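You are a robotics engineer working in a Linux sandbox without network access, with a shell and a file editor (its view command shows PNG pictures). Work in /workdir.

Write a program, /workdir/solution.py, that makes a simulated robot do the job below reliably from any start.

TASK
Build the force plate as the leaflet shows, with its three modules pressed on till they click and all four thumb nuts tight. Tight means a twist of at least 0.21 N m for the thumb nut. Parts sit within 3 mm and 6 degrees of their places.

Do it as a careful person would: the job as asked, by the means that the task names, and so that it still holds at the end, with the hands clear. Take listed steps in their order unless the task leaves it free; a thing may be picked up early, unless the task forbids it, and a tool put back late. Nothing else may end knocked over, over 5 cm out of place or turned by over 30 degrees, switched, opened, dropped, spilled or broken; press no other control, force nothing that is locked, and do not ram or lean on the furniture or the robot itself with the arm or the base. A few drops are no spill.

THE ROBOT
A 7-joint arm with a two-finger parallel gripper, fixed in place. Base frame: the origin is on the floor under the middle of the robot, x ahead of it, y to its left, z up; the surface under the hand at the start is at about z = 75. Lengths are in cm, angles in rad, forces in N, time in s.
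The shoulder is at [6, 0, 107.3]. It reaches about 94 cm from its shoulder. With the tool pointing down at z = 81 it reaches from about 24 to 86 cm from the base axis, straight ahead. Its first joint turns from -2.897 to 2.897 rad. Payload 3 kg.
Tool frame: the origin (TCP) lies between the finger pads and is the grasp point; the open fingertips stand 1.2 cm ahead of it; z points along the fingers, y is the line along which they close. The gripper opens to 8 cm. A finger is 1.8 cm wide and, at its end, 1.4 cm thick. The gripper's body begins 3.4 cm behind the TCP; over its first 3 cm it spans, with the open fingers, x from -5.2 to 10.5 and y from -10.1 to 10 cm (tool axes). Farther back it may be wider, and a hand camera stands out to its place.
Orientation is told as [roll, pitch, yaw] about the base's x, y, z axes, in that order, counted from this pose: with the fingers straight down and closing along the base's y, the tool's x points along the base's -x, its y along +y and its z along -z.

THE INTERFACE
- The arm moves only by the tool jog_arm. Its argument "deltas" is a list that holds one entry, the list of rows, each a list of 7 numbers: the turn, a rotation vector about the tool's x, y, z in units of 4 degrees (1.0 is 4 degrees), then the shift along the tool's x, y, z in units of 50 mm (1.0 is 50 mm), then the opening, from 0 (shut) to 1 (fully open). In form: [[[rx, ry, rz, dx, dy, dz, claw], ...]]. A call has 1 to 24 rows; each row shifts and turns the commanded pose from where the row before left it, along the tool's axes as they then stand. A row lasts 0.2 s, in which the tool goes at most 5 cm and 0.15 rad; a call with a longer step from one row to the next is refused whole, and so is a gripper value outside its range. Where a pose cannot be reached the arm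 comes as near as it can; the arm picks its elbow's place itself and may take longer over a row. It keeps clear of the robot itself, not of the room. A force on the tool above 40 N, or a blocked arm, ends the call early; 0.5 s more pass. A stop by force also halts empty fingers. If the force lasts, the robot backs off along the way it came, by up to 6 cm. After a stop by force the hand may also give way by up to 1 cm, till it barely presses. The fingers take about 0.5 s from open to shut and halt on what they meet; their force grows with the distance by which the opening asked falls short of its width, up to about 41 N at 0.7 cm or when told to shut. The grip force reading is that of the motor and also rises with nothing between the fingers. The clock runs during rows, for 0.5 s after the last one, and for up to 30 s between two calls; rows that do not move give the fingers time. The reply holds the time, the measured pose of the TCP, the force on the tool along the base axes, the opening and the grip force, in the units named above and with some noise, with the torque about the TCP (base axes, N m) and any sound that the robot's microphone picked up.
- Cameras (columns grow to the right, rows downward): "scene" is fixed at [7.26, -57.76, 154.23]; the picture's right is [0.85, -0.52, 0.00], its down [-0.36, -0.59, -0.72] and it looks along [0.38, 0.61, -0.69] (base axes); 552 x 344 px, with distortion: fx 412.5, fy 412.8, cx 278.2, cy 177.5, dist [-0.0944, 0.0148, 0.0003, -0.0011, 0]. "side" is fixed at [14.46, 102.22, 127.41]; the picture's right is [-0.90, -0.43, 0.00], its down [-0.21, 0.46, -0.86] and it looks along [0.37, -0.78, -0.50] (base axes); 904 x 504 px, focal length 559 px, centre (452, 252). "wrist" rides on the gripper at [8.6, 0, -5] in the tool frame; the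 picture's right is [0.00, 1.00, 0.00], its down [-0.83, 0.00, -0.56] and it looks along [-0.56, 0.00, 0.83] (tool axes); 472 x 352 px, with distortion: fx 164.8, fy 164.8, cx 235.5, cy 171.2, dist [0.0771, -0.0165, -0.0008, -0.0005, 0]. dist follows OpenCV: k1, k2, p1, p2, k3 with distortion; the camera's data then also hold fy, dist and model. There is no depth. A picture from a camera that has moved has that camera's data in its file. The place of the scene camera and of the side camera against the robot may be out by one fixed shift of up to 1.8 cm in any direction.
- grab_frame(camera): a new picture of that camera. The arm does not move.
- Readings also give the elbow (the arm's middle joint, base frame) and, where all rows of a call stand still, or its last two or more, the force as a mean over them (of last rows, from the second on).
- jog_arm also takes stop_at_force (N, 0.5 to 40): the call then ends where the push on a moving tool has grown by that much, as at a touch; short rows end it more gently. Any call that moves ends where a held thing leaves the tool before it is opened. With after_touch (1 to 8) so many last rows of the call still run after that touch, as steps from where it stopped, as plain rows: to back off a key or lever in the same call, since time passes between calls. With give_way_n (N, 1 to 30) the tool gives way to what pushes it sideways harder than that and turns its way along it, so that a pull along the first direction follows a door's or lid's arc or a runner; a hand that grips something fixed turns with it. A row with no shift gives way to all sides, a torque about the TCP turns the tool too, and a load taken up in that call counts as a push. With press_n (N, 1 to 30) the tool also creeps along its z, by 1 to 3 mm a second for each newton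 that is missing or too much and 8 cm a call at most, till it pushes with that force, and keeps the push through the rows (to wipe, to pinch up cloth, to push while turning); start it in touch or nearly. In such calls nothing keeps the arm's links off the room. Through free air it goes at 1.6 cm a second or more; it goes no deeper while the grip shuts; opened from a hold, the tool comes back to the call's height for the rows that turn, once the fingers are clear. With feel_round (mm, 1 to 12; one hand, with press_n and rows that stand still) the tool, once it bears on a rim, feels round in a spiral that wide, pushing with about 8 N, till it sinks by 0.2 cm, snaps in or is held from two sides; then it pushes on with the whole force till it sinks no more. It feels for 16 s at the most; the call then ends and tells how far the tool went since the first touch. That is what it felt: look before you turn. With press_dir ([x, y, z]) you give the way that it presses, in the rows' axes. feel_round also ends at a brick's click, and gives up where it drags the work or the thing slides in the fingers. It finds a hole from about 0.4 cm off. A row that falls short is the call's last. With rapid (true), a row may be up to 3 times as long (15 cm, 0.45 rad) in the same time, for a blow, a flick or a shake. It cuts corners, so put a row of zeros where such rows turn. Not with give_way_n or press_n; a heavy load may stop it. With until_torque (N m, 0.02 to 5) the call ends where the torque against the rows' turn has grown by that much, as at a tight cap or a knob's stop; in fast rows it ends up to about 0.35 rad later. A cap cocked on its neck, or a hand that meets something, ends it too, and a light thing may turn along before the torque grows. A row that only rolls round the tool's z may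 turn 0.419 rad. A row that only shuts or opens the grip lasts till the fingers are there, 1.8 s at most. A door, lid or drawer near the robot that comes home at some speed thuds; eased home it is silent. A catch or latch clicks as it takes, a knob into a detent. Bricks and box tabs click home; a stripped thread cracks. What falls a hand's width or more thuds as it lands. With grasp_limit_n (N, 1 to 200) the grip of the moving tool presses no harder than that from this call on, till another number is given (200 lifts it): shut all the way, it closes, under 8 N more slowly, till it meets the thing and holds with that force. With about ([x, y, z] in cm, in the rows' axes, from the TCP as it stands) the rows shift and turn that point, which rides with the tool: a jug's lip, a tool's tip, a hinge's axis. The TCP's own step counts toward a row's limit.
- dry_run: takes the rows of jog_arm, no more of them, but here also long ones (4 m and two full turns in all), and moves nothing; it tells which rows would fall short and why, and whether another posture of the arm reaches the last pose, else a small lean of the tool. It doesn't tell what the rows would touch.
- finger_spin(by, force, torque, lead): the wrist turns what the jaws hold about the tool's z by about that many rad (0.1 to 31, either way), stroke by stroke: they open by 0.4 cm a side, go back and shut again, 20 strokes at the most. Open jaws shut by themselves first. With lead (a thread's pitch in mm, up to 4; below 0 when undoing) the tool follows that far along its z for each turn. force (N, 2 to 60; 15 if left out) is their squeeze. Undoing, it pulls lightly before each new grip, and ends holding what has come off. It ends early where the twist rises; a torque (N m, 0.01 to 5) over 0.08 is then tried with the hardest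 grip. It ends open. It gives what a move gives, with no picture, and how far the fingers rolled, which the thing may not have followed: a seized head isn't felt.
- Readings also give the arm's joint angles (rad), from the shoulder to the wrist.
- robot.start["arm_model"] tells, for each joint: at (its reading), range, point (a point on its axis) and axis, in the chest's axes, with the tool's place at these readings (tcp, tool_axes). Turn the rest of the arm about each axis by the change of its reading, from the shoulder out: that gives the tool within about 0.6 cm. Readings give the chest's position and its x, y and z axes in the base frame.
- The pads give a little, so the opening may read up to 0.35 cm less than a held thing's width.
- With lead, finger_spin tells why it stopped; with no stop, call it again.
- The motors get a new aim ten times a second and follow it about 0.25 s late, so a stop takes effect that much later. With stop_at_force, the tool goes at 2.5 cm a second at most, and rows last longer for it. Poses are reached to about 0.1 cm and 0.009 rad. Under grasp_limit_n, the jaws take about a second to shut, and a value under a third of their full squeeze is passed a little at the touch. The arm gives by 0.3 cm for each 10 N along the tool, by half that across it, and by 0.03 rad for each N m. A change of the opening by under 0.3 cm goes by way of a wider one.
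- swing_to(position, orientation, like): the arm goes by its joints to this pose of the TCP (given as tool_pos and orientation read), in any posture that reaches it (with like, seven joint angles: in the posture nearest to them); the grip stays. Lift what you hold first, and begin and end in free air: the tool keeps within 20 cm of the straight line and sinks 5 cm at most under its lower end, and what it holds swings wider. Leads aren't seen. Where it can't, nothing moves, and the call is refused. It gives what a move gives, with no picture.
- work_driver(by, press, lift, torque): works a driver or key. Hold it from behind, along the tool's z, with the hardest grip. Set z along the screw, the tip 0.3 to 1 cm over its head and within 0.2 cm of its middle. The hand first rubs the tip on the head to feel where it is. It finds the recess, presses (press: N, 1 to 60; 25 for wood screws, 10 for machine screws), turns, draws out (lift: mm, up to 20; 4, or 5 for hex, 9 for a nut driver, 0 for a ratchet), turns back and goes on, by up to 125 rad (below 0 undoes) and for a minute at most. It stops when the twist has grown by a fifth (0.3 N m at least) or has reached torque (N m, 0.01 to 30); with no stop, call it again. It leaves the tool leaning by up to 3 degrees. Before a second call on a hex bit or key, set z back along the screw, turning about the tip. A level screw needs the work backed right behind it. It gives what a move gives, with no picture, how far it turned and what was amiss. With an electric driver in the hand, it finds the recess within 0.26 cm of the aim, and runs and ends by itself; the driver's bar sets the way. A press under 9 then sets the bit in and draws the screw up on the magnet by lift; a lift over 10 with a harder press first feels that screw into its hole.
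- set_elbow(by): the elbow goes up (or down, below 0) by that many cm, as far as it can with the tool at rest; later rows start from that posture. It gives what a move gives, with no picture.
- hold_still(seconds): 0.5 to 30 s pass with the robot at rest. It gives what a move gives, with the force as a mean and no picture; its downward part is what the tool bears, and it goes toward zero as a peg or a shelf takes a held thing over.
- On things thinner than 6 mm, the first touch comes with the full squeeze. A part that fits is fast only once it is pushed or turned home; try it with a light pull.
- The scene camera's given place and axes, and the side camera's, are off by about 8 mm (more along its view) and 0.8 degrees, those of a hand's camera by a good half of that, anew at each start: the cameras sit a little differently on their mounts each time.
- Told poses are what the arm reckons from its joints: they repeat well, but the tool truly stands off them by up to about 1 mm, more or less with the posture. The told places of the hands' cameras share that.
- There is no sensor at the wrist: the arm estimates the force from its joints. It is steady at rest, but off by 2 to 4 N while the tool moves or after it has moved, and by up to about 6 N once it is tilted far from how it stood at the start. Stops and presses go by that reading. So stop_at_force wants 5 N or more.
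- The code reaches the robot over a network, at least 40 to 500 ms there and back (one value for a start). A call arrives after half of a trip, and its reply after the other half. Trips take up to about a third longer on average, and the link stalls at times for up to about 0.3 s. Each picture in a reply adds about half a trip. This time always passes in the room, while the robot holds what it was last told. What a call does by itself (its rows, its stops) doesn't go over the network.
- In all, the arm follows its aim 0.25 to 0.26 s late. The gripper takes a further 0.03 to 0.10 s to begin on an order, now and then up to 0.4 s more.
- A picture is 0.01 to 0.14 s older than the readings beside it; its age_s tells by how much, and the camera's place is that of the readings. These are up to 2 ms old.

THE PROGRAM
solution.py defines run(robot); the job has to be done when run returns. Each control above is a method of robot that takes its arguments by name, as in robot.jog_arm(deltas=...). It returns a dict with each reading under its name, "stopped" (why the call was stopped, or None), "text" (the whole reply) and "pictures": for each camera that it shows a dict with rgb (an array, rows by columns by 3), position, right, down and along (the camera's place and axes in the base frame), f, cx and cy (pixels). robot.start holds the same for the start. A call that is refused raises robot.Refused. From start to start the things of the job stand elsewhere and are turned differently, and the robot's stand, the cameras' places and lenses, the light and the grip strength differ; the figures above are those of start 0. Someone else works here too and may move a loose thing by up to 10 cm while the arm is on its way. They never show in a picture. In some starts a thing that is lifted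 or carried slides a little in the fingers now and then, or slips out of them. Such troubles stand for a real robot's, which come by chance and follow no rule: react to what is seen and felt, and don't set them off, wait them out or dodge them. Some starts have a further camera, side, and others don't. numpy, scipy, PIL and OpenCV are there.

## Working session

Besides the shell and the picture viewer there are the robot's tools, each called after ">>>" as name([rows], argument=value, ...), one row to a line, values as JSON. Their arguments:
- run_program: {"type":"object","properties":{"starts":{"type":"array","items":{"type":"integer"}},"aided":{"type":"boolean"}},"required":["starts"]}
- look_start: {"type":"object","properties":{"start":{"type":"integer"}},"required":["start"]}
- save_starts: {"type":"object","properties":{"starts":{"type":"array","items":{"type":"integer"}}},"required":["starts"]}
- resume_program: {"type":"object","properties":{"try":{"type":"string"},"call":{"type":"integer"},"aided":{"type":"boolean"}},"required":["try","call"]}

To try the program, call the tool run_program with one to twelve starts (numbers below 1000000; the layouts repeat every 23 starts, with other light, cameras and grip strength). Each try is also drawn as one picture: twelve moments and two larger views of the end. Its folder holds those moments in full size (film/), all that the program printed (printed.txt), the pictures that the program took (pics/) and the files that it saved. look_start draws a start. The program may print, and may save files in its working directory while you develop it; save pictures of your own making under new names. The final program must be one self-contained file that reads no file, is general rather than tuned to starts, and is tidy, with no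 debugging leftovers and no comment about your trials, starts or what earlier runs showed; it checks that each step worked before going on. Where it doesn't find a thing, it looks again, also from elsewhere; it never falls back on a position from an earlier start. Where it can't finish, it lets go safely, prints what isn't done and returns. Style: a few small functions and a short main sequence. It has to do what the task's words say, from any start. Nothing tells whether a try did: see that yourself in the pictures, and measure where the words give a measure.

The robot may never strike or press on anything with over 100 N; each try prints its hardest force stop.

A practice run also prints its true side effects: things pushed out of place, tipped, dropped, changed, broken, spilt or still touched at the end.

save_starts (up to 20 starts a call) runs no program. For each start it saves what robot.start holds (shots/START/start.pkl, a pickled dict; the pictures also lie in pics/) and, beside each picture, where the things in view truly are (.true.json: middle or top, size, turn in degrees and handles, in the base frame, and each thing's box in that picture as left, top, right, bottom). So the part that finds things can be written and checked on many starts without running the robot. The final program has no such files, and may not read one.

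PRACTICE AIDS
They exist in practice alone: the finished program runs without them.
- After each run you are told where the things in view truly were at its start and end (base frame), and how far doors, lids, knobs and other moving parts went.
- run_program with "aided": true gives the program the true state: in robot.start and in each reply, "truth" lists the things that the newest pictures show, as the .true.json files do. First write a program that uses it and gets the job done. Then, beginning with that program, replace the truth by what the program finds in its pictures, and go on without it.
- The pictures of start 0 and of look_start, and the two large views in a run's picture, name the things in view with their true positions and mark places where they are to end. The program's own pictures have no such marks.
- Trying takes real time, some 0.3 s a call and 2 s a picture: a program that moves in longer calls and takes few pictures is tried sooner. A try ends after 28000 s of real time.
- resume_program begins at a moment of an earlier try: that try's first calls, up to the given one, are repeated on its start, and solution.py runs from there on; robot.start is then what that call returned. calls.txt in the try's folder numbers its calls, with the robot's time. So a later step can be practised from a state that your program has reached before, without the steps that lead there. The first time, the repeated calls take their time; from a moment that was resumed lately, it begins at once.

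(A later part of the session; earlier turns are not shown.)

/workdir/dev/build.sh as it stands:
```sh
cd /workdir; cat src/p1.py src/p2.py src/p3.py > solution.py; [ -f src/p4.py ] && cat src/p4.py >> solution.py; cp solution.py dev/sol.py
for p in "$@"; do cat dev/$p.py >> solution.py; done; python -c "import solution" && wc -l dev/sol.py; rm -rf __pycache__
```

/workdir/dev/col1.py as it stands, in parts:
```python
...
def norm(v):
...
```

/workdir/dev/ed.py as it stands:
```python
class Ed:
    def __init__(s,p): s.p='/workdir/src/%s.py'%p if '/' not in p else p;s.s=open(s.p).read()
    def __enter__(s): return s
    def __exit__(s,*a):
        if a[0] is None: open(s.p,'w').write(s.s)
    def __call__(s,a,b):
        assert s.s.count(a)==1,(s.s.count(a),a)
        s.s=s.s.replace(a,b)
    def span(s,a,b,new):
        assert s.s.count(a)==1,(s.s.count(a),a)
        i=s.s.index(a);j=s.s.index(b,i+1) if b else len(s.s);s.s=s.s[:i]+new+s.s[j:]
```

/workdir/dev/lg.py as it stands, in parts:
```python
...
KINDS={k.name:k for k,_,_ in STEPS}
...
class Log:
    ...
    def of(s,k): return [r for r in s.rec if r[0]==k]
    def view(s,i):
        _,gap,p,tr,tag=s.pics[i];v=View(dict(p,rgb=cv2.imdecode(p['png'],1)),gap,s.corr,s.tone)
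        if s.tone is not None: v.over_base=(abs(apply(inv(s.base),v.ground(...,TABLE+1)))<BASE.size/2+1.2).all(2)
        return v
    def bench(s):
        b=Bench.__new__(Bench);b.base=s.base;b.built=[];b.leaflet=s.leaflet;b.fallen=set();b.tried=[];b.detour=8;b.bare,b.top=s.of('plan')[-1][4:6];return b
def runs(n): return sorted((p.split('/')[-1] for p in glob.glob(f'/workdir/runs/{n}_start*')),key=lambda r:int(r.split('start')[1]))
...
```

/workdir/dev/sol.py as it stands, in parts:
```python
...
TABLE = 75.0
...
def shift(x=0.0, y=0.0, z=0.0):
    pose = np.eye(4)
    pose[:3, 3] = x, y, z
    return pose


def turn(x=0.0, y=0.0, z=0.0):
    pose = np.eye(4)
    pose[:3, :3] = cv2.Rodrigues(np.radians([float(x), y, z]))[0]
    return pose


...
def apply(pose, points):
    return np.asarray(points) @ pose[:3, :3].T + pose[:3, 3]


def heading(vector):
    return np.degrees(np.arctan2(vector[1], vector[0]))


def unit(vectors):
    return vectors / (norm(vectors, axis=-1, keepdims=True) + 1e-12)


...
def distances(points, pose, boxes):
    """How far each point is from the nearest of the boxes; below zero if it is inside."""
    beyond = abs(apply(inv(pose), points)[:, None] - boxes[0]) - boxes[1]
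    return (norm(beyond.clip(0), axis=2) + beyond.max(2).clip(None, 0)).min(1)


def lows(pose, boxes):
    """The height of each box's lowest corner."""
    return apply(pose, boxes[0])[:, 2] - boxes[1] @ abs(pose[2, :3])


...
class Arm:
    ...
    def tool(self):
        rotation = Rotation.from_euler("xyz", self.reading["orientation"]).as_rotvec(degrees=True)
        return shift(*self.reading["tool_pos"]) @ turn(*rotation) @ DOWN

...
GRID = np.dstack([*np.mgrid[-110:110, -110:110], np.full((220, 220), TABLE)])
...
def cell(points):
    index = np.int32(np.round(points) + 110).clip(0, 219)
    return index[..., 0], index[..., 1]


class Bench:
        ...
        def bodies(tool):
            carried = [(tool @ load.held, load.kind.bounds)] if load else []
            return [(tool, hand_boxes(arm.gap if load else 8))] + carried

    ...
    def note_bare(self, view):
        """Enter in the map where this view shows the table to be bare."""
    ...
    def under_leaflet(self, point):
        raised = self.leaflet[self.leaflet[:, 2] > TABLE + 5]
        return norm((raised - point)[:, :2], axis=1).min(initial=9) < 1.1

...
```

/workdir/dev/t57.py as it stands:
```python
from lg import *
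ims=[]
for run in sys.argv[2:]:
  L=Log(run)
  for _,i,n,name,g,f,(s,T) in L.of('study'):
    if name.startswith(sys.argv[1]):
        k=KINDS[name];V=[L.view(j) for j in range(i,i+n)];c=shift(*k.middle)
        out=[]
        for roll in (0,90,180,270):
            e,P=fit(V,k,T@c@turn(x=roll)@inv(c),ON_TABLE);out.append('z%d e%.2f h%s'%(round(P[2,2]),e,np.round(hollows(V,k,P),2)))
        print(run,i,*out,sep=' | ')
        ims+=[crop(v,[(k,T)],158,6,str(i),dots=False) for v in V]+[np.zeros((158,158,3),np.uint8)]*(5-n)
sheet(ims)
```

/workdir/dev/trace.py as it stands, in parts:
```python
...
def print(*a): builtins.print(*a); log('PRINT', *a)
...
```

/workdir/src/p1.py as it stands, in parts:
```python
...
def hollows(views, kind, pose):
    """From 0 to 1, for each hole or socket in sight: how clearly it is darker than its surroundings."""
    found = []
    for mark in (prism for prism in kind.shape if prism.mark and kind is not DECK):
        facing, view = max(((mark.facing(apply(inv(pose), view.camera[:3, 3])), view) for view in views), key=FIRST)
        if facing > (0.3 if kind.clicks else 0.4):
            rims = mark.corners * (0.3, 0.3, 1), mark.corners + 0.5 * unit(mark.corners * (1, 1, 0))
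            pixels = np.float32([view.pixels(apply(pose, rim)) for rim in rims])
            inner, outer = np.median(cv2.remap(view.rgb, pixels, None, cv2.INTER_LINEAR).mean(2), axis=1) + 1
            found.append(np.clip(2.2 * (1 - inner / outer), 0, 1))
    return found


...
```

View /tmp/a.png

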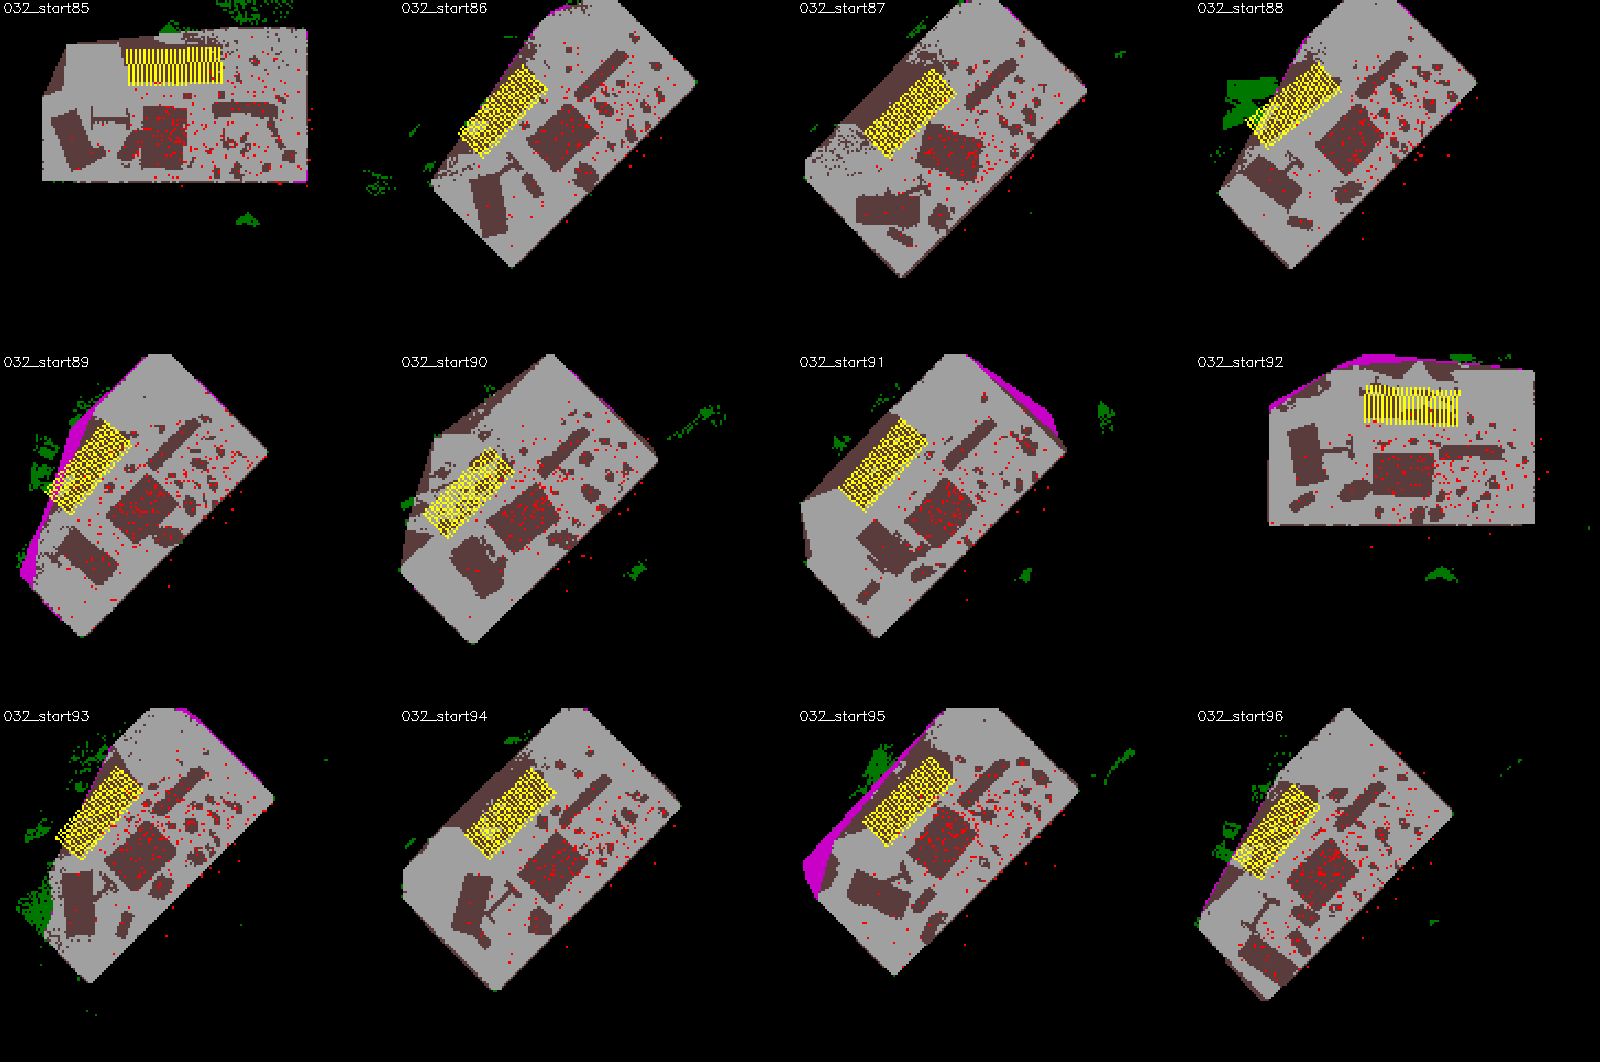

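View /workdir/runs/032_start85/film.png

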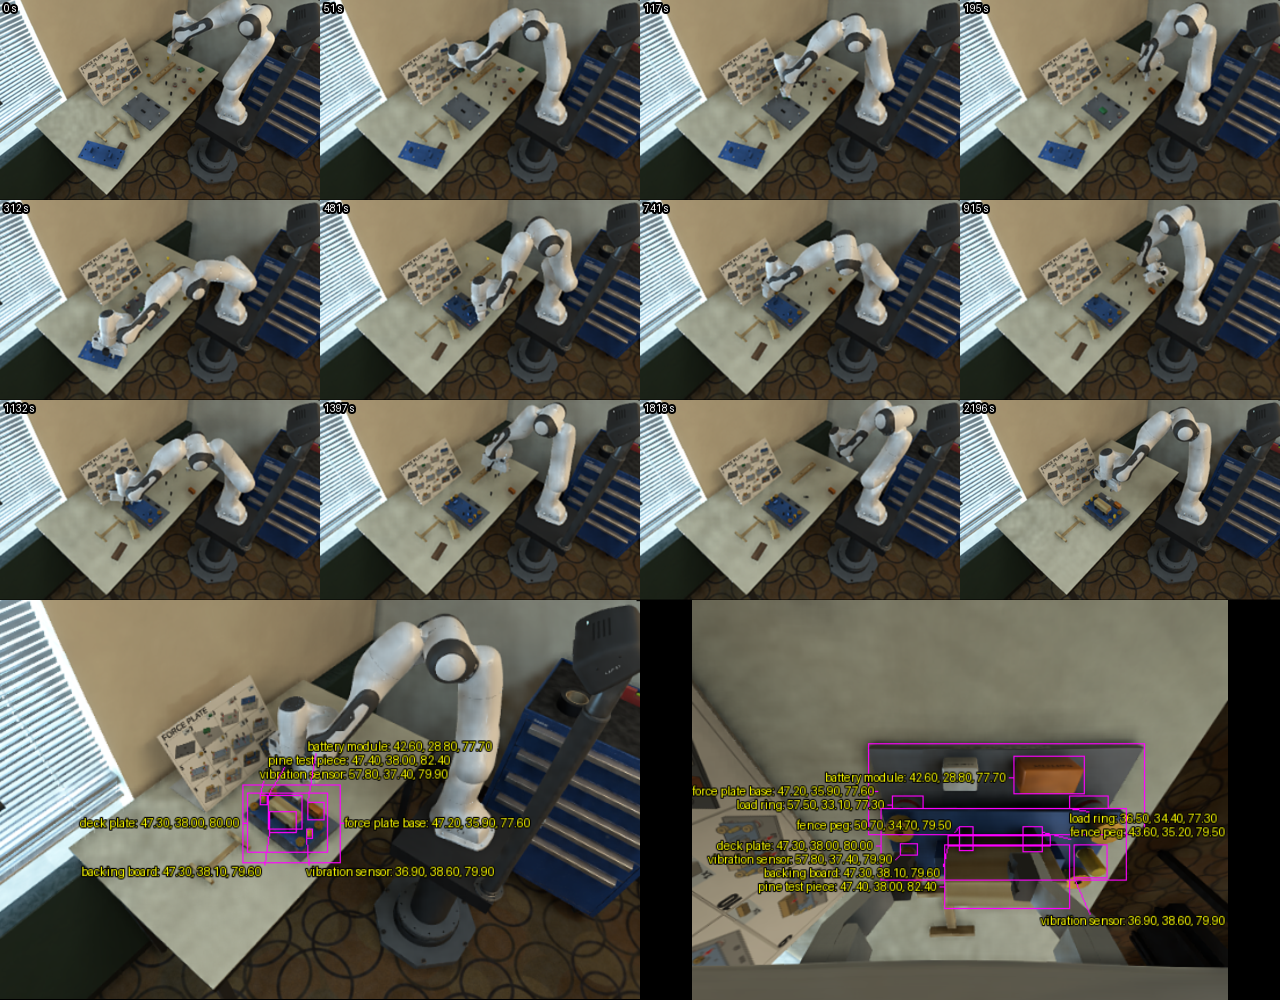

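```bash
cd /workdir/dev; cat > /tmp/e.py <<'EOF'
from ed import Ed
with Ed('p3') as e:
    e("""        self.leaflet = np.zeros((0, 3))
""","""        self.leaflet = np.zeros((0, 3))
        self.wall = np.eye(4)       # leads to a frame whose z is the distance from the wall behind the table
""")
    e("""    def pose_cost(self, tool, opening, solids):
""","""    def clearance(self, pose, boxes):
        \"\"\"How far the boxes are from the leaflet and the wall.\"\"\"
        return distances(self.leaflet, pose, boxes).min(initial=lows(self.wall @ pose, boxes).min())

    def pose_cost(self, tool, opening, solids):
""")
    e("room = min(distances(self.leaflet, tool, boxes).min(initial=9) / 2 - 0.15,","room = min(self.clearance(tool, boxes) / 2 - 0.15,")
    e("min(distances(self.leaflet, *body).min(initial=9) for body in bodies(tool))","min(self.clearance(*body) for body in bodies(tool))")
    e("""Note points a little in front of the sheet and on the sides of its stand.""","""Note points just in front of the sheet and on the sides of its stand, and the wall behind it.""")
    e("""            self.leaflet = np.vstack([sheet] + stand)
""","""            self.leaflet = np.vstack([sheet] + stand)
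            table = GRID[self.top > 0] * (1, 1, 0)
            across = unit(table[norm(table, axis=1) < norm(table, axis=1).min() + 7].mean(0))
            self.wall = shift(z=(sheet @ across).max() + 2) @ turn(y=90) @ turn(z=-heading(across))
""")
    e("""        return self.top[cell(middle)] and not self.under_leaflet(middle) and not near
""","""        return self.is_in_bounds(middle) and not near
""")
    e("if self.top[cell(point)] and not self.under_leaflet(point):","if self.is_in_bounds(point):")
    e("""    def under_leaflet(self, point):
        raised = self.leaflet[self.leaflet[:, 2] > TABLE + 5]
        return norm((raised - point)[:, :2], axis=1).min(initial=9) < 1.1
""","""    def is_in_bounds(self, point):
        \"\"\"Whether the point is on the table, and neither under the leaflet nor at the wall.\"\"\"
        raised = self.leaflet[self.leaflet[:, 2] > TABLE + 5]
        covered = norm((raised - point)[:, :2], axis=1).min(initial=9) < 1.1
        return self.top[cell(point)] and apply(self.wall, point)[2] > 0 and not covered
""")
EOF
PYTHONPATH=. python /tmp/e.py; bash build.sh; grep -n under_leaflet sol.py; cat > t59.py <<'EOF'
from lg import *
for run in [r for a in sys.argv[1:] for r in runs(a)]:
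    L=Log(run);b=L.bench();b.bare=np.zeros((220,220),np.uint8);b.top=b.bare.copy()
    for v in (L.view(j) for j,p in enumerate(L.pics[:40]) if p[4]==''):
        if v.tool[2,3]>100: b.note_bare(v)
    table=GRID[b.top>0]*(1,1,0);d=norm(table,axis=1);n=unit(table[d<d.min()+7].mean(0));S=L.leaflet[:374]
    top=L.of('scan')[0][1];r=cv2.minAreaRect(np.float32(GRID[top>0][:,:2]))
    far=max((apply(p[3],KINDS[p[2]].middle)@n) for p in L.of('plan'))
    print(run[9:],'L%d'%(int(run[9:])%23),'n %.0f rect %.0f near %.0f leaflet %.0f part %.0f'%(heading(n),r[2]%90,d.min(),(S@n).max()-d.min(),far-d.min()),end=' | ')
EOF
python t59.py 032 025 023
```

```text
1623 dev/sol.py
85 L16 n 0 rect 0 near 28 leaflet 60 part 54 | 86 L17 n 45 rect 45 near 33 leaflet 62 part 51 | 87 L18 n 45 rect 45 near 32 leaflet 59 part 51 | 88 L19 n 45 rect 45 near 37 leaflet 63 part 44 | 89 L20 n 46 rect 45 near 37 leaflet 63 part 49 | 90 L21 n 46 rect 45 near 37 leaflet 59 part 46 | 91 L22 n 45 rect 45 near 37 leaflet 63 part 43 | 92 L0 n 0 rect 0 near 32 leaflet 63 part 48 | 93 L1 n 45 rect 45 near 37 leaflet 61 part 43 | 94 L2 n 45 rect 45 near 32 leaflet 61 part 52 | 95 L3 n 45 rect 45 near 37 leaflet 60 part 49 | 96 L4 n 46 rect 45 near 37 leaflet 62 part 44 | 29 L6 n 44 rect 45 near 37 leaflet 62 part 44 | 31 L8 n 2 rect 0 near 28 leaflet 56 part 46 | 74 L5 n 46 rect 45 near 47 leaflet 61 part 41 | 75 L6 n 46 rect 45 near 37 leaflet 63 part 42 | 76 L7 n 45 rect 45 near 37 leaflet 59 part 45 | 77 L8 n 2 rect 0 near 27 leaflet 56 part 47 | 78 L9 n 0 rect 0 near 33 leaflet 59 part 50 | 79 L10 n 0 rect 0 near 32 leaflet 62 part 41 | 80 L11 n 45 rect 45 near 33 leaflet 61 part 43 | 81 L12 n 1 rect 0 near 37 leaflet 61 part 46 | 82 L13 n 44 rect 45 near 37 leaflet 61 part 38 | 83 L14 n 46 rect 45 near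 37 leaflet 63 part 49 | 51 L5 n 45 rect 45 near 47 leaflet 61 part 41 | 52 L6 n 46 rect 45 near 37 leaflet 63 part 42 | 53 L7 n 46 rect 45 near 37 leaflet 59 part 43 | 54 L8 n 0 rect 0 near 27 leaflet 56 part 48 | 58 L12 n 0 rect 0 near 37 leaflet 61 part 46 | 61 L15 n 45 rect 45 near 32 leaflet 60 part 48 | 62 L16 n 0 rect 0 near 27 leaflet 61 part 55 | 63 L17 n 44 rect 45 near 33 leaflet 62 part 52 | 65 L19 n 45 rect 45 near 37 leaflet 63 part 44 | 70 L1 n 45 rect 45 near 37 leaflet 62 part 44 | 72 L3 n 45 rect 45 near 37 leaflet 59 part 48 | 73 L4 n 46 rect 45 near 37 leaflet 62 part 44 | 
```

```bash
cd /workdir/dev; sed -i 's/(sheet @ across).max() + 2)/(sheet @ across).max() + 6)/' ../src/p3.py; sed -i 's/facing > (0.3 if kind.clicks else 0.4)/facing > (0.2 if kind is RADIO else 0.4)/' ../src/p1.py; sed -i 's/b.leaflet=s.leaflet;/b.leaflet=s.leaflet;b.wall=np.eye(4);/' lg.py; bash build.sh; python t57.py radio 032_start94 032_start89 032_start91 $(cd ../runs; ls -d 025*) 2>&1 | cut -c5-; cd ..; bash dev/c.sh 032_start88 656 672 | cut -c1-200; sed -n 669p runs/032_start88/out.txt | cut -c100-600; grep -A9 "^SHOVE" runs/032_start{86,87,89,90,93,94,96}/out.txt -h | grep -E "SHOVE|force': 10|short" | sed -E "s/ T \[[^]]*\]//; s/ q \[[^]]*\]//" | cut -c1-150
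```

```text
1623 dev/sol.py
start94 | 155 | z0 e0.87 h[1.] | z1 e0.85 h[] | z0 e0.80 h[0.03] | z-1 e0.75 h[0.]
start94 | 161 | z0 e0.84 h[1.] | z1 e0.82 h[] | z0 e0.81 h[0.06] | z-1 e0.74 h[0.]
start94 | 167 | z0 e0.81 h[0.97] | z-1 e0.72 h[0.] | z0 e0.77 h[0.1] | z1 e0.79 h[]
start94 | 172 | z1 e0.78 h[] | z0 e0.77 h[0.] | z-1 e0.68 h[0.] | z0 e0.77 h[0.76]
start94 | 181 | z1 e0.77 h[] | z0 e0.76 h[0.] | z-1 e0.70 h[0.1] | z0 e0.61 h[]
start94 | 190 | z0 e0.75 h[0.94] | z1 e0.77 h[] | z0 e0.72 h[0.1] | z-1 e0.67 h[0.01]
start94 | 197 | z1 e0.78 h[] | z0 e0.84 h[0.06] | z-1 e0.70 h[0.] | z0 e0.77 h[0.48]
start89 | 267 | z0 e0.75 h[1.] | z1 e0.75 h[] | z0 e0.71 h[0.04] | z-1 e0.70 h[0.]
start89 | 273 | z0 e0.83 h[1.] | z1 e0.77 h[] | z0 e0.80 h[0.49] | z-1 e0.72 h[0.]
start89 | 280 | z1 e0.79 h[] | z0 e0.79 h[0.14] | z-1 e0.69 h[0.] | z0 e0.75 h[0.5]
start91 | 157 | z1 e0.80 h[] | z0 e0.84 h[0.] | z-1 e0.70 h[0.] | z0 e0.77 h[0.31]
start31 | 206 | z0 e0.89 h[] | z0 e0.89 h[] | z0 e0.89 h[] | z0 e0.89 h[]
start31 | 208 | z0 e0.75 h[1.] | z0 e0.75 h[0.12] | z0 e0.72 h[0.07] | z0 e0.73 h[0.25]
start31 | 214 | z1 e0.81 h[] | z0 e0.81 h[0.18] | z-1 e0.70 h[0.] | z0 e0.83 h[0.3]
start76 | 421 | z0 e0.77 h[1.] | z1 e0.71 h[] | z0 e0.72 h[0.04] | z-1 e0.63 h[0.]
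start76 | 428 | z1 e0.78 h[] | z0 e0.82 h[0.08] | z-1 e0.69 h[0.02] | z0 e0.76 h[0.44]
start83 | 158 | z1 e0.82 h[] | z0 e0.80 h[0.] | z-1 e0.68 h[0.21] | z0 e0.80 h[0.04]
TIGHTEN 8 thumb nut t 806.8 real 889 call 476
 #478 24 [51.73,29.96,89.09] F [1.5,-0.1,0.5] g 3.81 0.1 
 #479 4 [51.73,29.99,84.06] F [1.2,0.9,1.1] g 3.81 0.0 
 #480 7 {stop=10} [51.78,29.97,80.93] F [-0.6,0.5,0.2] g 3.81 0.0 
 short 0.03
 #481 1 [51.78,29.97,80.95] F [-0.7,0.2,-0.2] g 3.81 0.1 
 #482 1 [51.83,29.92,80.96] F [2.1,-0.8,0.8] g 2.86 28.1 
 #483 17 {until_torque=0.26} [51.77,29.93,80.84] F [1.0,1.8,0.9] g 2.86 27.6 
 #484 1 [51.77,29.93,80.84] F [-1.1,-1.0,1.4] g 3.78 0.1 
 #485 12 [51.86,29.86,80.87] F [2.1,0.7,0.2] g 3.78 0.1 
 #486 1 [51.88,30.0,80.85] F [1.4,0.2,1.2] g 3.78 0.0 
 #487 1 [51.91,29.96,80.86] F [1.7,-1.3,1.3] g 2.88 28.1 
 #488 17 {until_torque=0.26} [51.77,29.95,80.76] F [-1.7,1.4,1.9] g 2.86 27.8 {'out of reach,approached as far as the arm can': 'row 17 (row 17: joint 1,7 at its end (1 i
PRINT thumb nut: the arm has come to the end of its reach; trying again
PUT_BACK 8 t 833.6 real 919 call 488
 #489 1 [51.88,29.95,80.76] F [0.5,0.0,0.5] g 3.78 0.1 
.9] T [0.15, 0.29, -0.21] g 2.86 27.8 q [-2.3, 2.2, -0.8, 0.7, 2.1]  {'out of reach, approached as far as the arm can': 'row 17 (row 17: joint 1, 7 at its end (1 is at the shoulder); short by 0.1 cm and 0.07 rad)'} (9.1s)
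SHOVE 11 vibration sensor t 1076.3 real 1298 call 663
  short -0.01
 #667 15 {'stop_at_force': 10} 1094.1 [68.41, 18.55, 76.59] [0.0, -0.003, 0.74] F [0.3, -0.8, 1.0] g 0.0 27.8   (2.1s)
SHOVE 11 vibration sensor t 1113.5 real 1333 call 664
  short 0.04
 #668 14 {'stop_at_force': 10} 1131.5 [35.49, 19.55, 76.86] [0.003, 0.349, 1.283] F [-1.8, 0.7, -1.2] g 0.0 28.0   (1.8s)
SHOVE 18 battery module t 1702.9 real 1964 call 1004
  short -0.05
 #1009 15 {'stop_at_force': 10} 1724.7 [37.26, 47.0, 77.94] [0.0, -0.348, -0.356] F [-0.2, 1.1, -0.3] g 0.0 25.2   (7.2s)
SHOVE 1 load ring t 202.8 real 207 call 171
  short -0.05
 #176 14 {'stop_at_force': 10} 226.0 [45.71, 62.72, 76.58] [0.0, 0.0, 0.831] F [2.0, -2.3, 3.0] g 0.0 34.3   (2.4s)
SHOVE 16 backing board t 1967.8 real 2380 call 1215
  short -0.02
 #1219 15 {'stop_at_force': 10} 1984.8 [25.56, 57.01, 76.81] [-0.004, 0.347, 2.361] F [0.2, -1.7, -1.1] g 0.0 24.9   (5.5s)
SHOVE 12 fence peg t 1291.4 real 1440 call 675
  short -0.04
 #679 15 {'stop_at_force': 10} 1309.5 [51.48, 55.83, 77.21] [0.002, 0.351, -2.016] F [-0.6, 2.9, -0.5] g 0.0 22.6   (2.7s)
SHOVE 14 fence peg t 1665.8 real 1845 call 876
  short -0.01
 #881 14 {'stop_at_force': 10} 1688.9 [45.83, 41.79, 76.78] [0.004, 0.349, -0.864] F [-2.1, 2.5, 1.8] g 0.0 23.1   (2.5s)
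SHOVE 3 load ring t 266.6 real 268 call 204
  short -0.07
 #208 15 {'stop_at_force': 10} 285.1 [60.47, 22.79, 76.49] [0.0, -0.002, 1.682] F [-2.2, 0.7, 0.6] g 0.0 34.2   (3.0s)
SHOVE 7 thumb nut t 717.5 real 837 call 472
  short 0.06
 #476 14 {'stop_at_force': 10} 737.6 [62.94, 46.11, 76.51] [0.002, 0.002, 0.859] F [0.4, -0.4, -0.2] g 0.0 26.2   (2.0s)
SHOVE 19 radio module t 1551.8 real 1866 call 952
  short -0.02
 #956 15 {'stop_at_force': 10} 1566.7 [51.84, 26.0, 76.51] [0.002, 0.0, 2.775] F [-1.7, -0.1, -0.5] g 0.0 21.5   (2.7s)
SHOVE 5 deck plate t 502.8 real 459 call 344
  short 0.01
 #349 15 {'stop_at_force': 10} 524.6 [6.58, 75.78, 76.53] [0.002, 0.001, 1.602] F [1.2, -1.7, 0.0] g 0.0 18.2   (1.9s)
SHOVE 8 thumb nut t 1247.8 real 1278 call 778
  short -0.14
 #783 15 {'stop_at_force': 10} 1270.1 [51.86, 35.07, 76.48] [-0.002, 0.002, 0.068] F [0.9, 0.3, 0.4] g 0.0 17.4   (2.2s)
SHOVE 15 fence peg t 2126.7 real 2255 call 1261
  short 0.01
 #1266 15 {'stop_at_force': 10} 2151.0 [50.71, 55.14, 77.06] [0.0, 0.0, 0.64] F [1.3, 0.7, 0.8] g 0.0 18.0   (1.8s)
SHOVE 16 backing board t 2374.5 real 2458 call 1408
  short 0.00
 #1413 14 {'stop_at_force': 10} 2393.9 [3.14, 62.8, 76.51] [0.0, 0.006, 1.756] F [-0.6, -1.5, 0.7] g 0.0 18.0   (1.9s)
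```

```bash
cd /workdir; grep "PROUD fence\|WORKED fence" runs/032_start88/out.txt; ls runs/032_start88/film | tail -5; python -c "
import cv2
im=cv2.imread('runs/032_start88/film.png');cv2.imwrite('/tmp/a.png',im[600:])"; bash dev/build.sh trace skip
```

```text
WORKED fence peg -0.01 [-0.01, -0.01, 0.01, 0.09, -0.39, -0.07]
PROUD fence peg -0.08 [0.65, 0.61]
WORKED fence peg -0.00 [0.02, -0.02, 0.0, 0.08, -0.15, 0.1]
PROUD fence peg -0.16 [0.68, 0.43]
WORKED fence peg 0.50 [-0.38, 0.12, -0.33, 0.16, -0.13, -0.48]
PROUD fence peg 0.15 [0.61, 0.59]
WORKED fence peg 0.01 [-0.04, -0.06, -0.0, -0.21, -0.03, 0.02]
PROUD fence peg -0.04 [0.74, 0.39]
07_863s.png
08_1067s.png
09_1312s.png
10_1618s.png
11_1983s.png
1623 dev/sol.py
```

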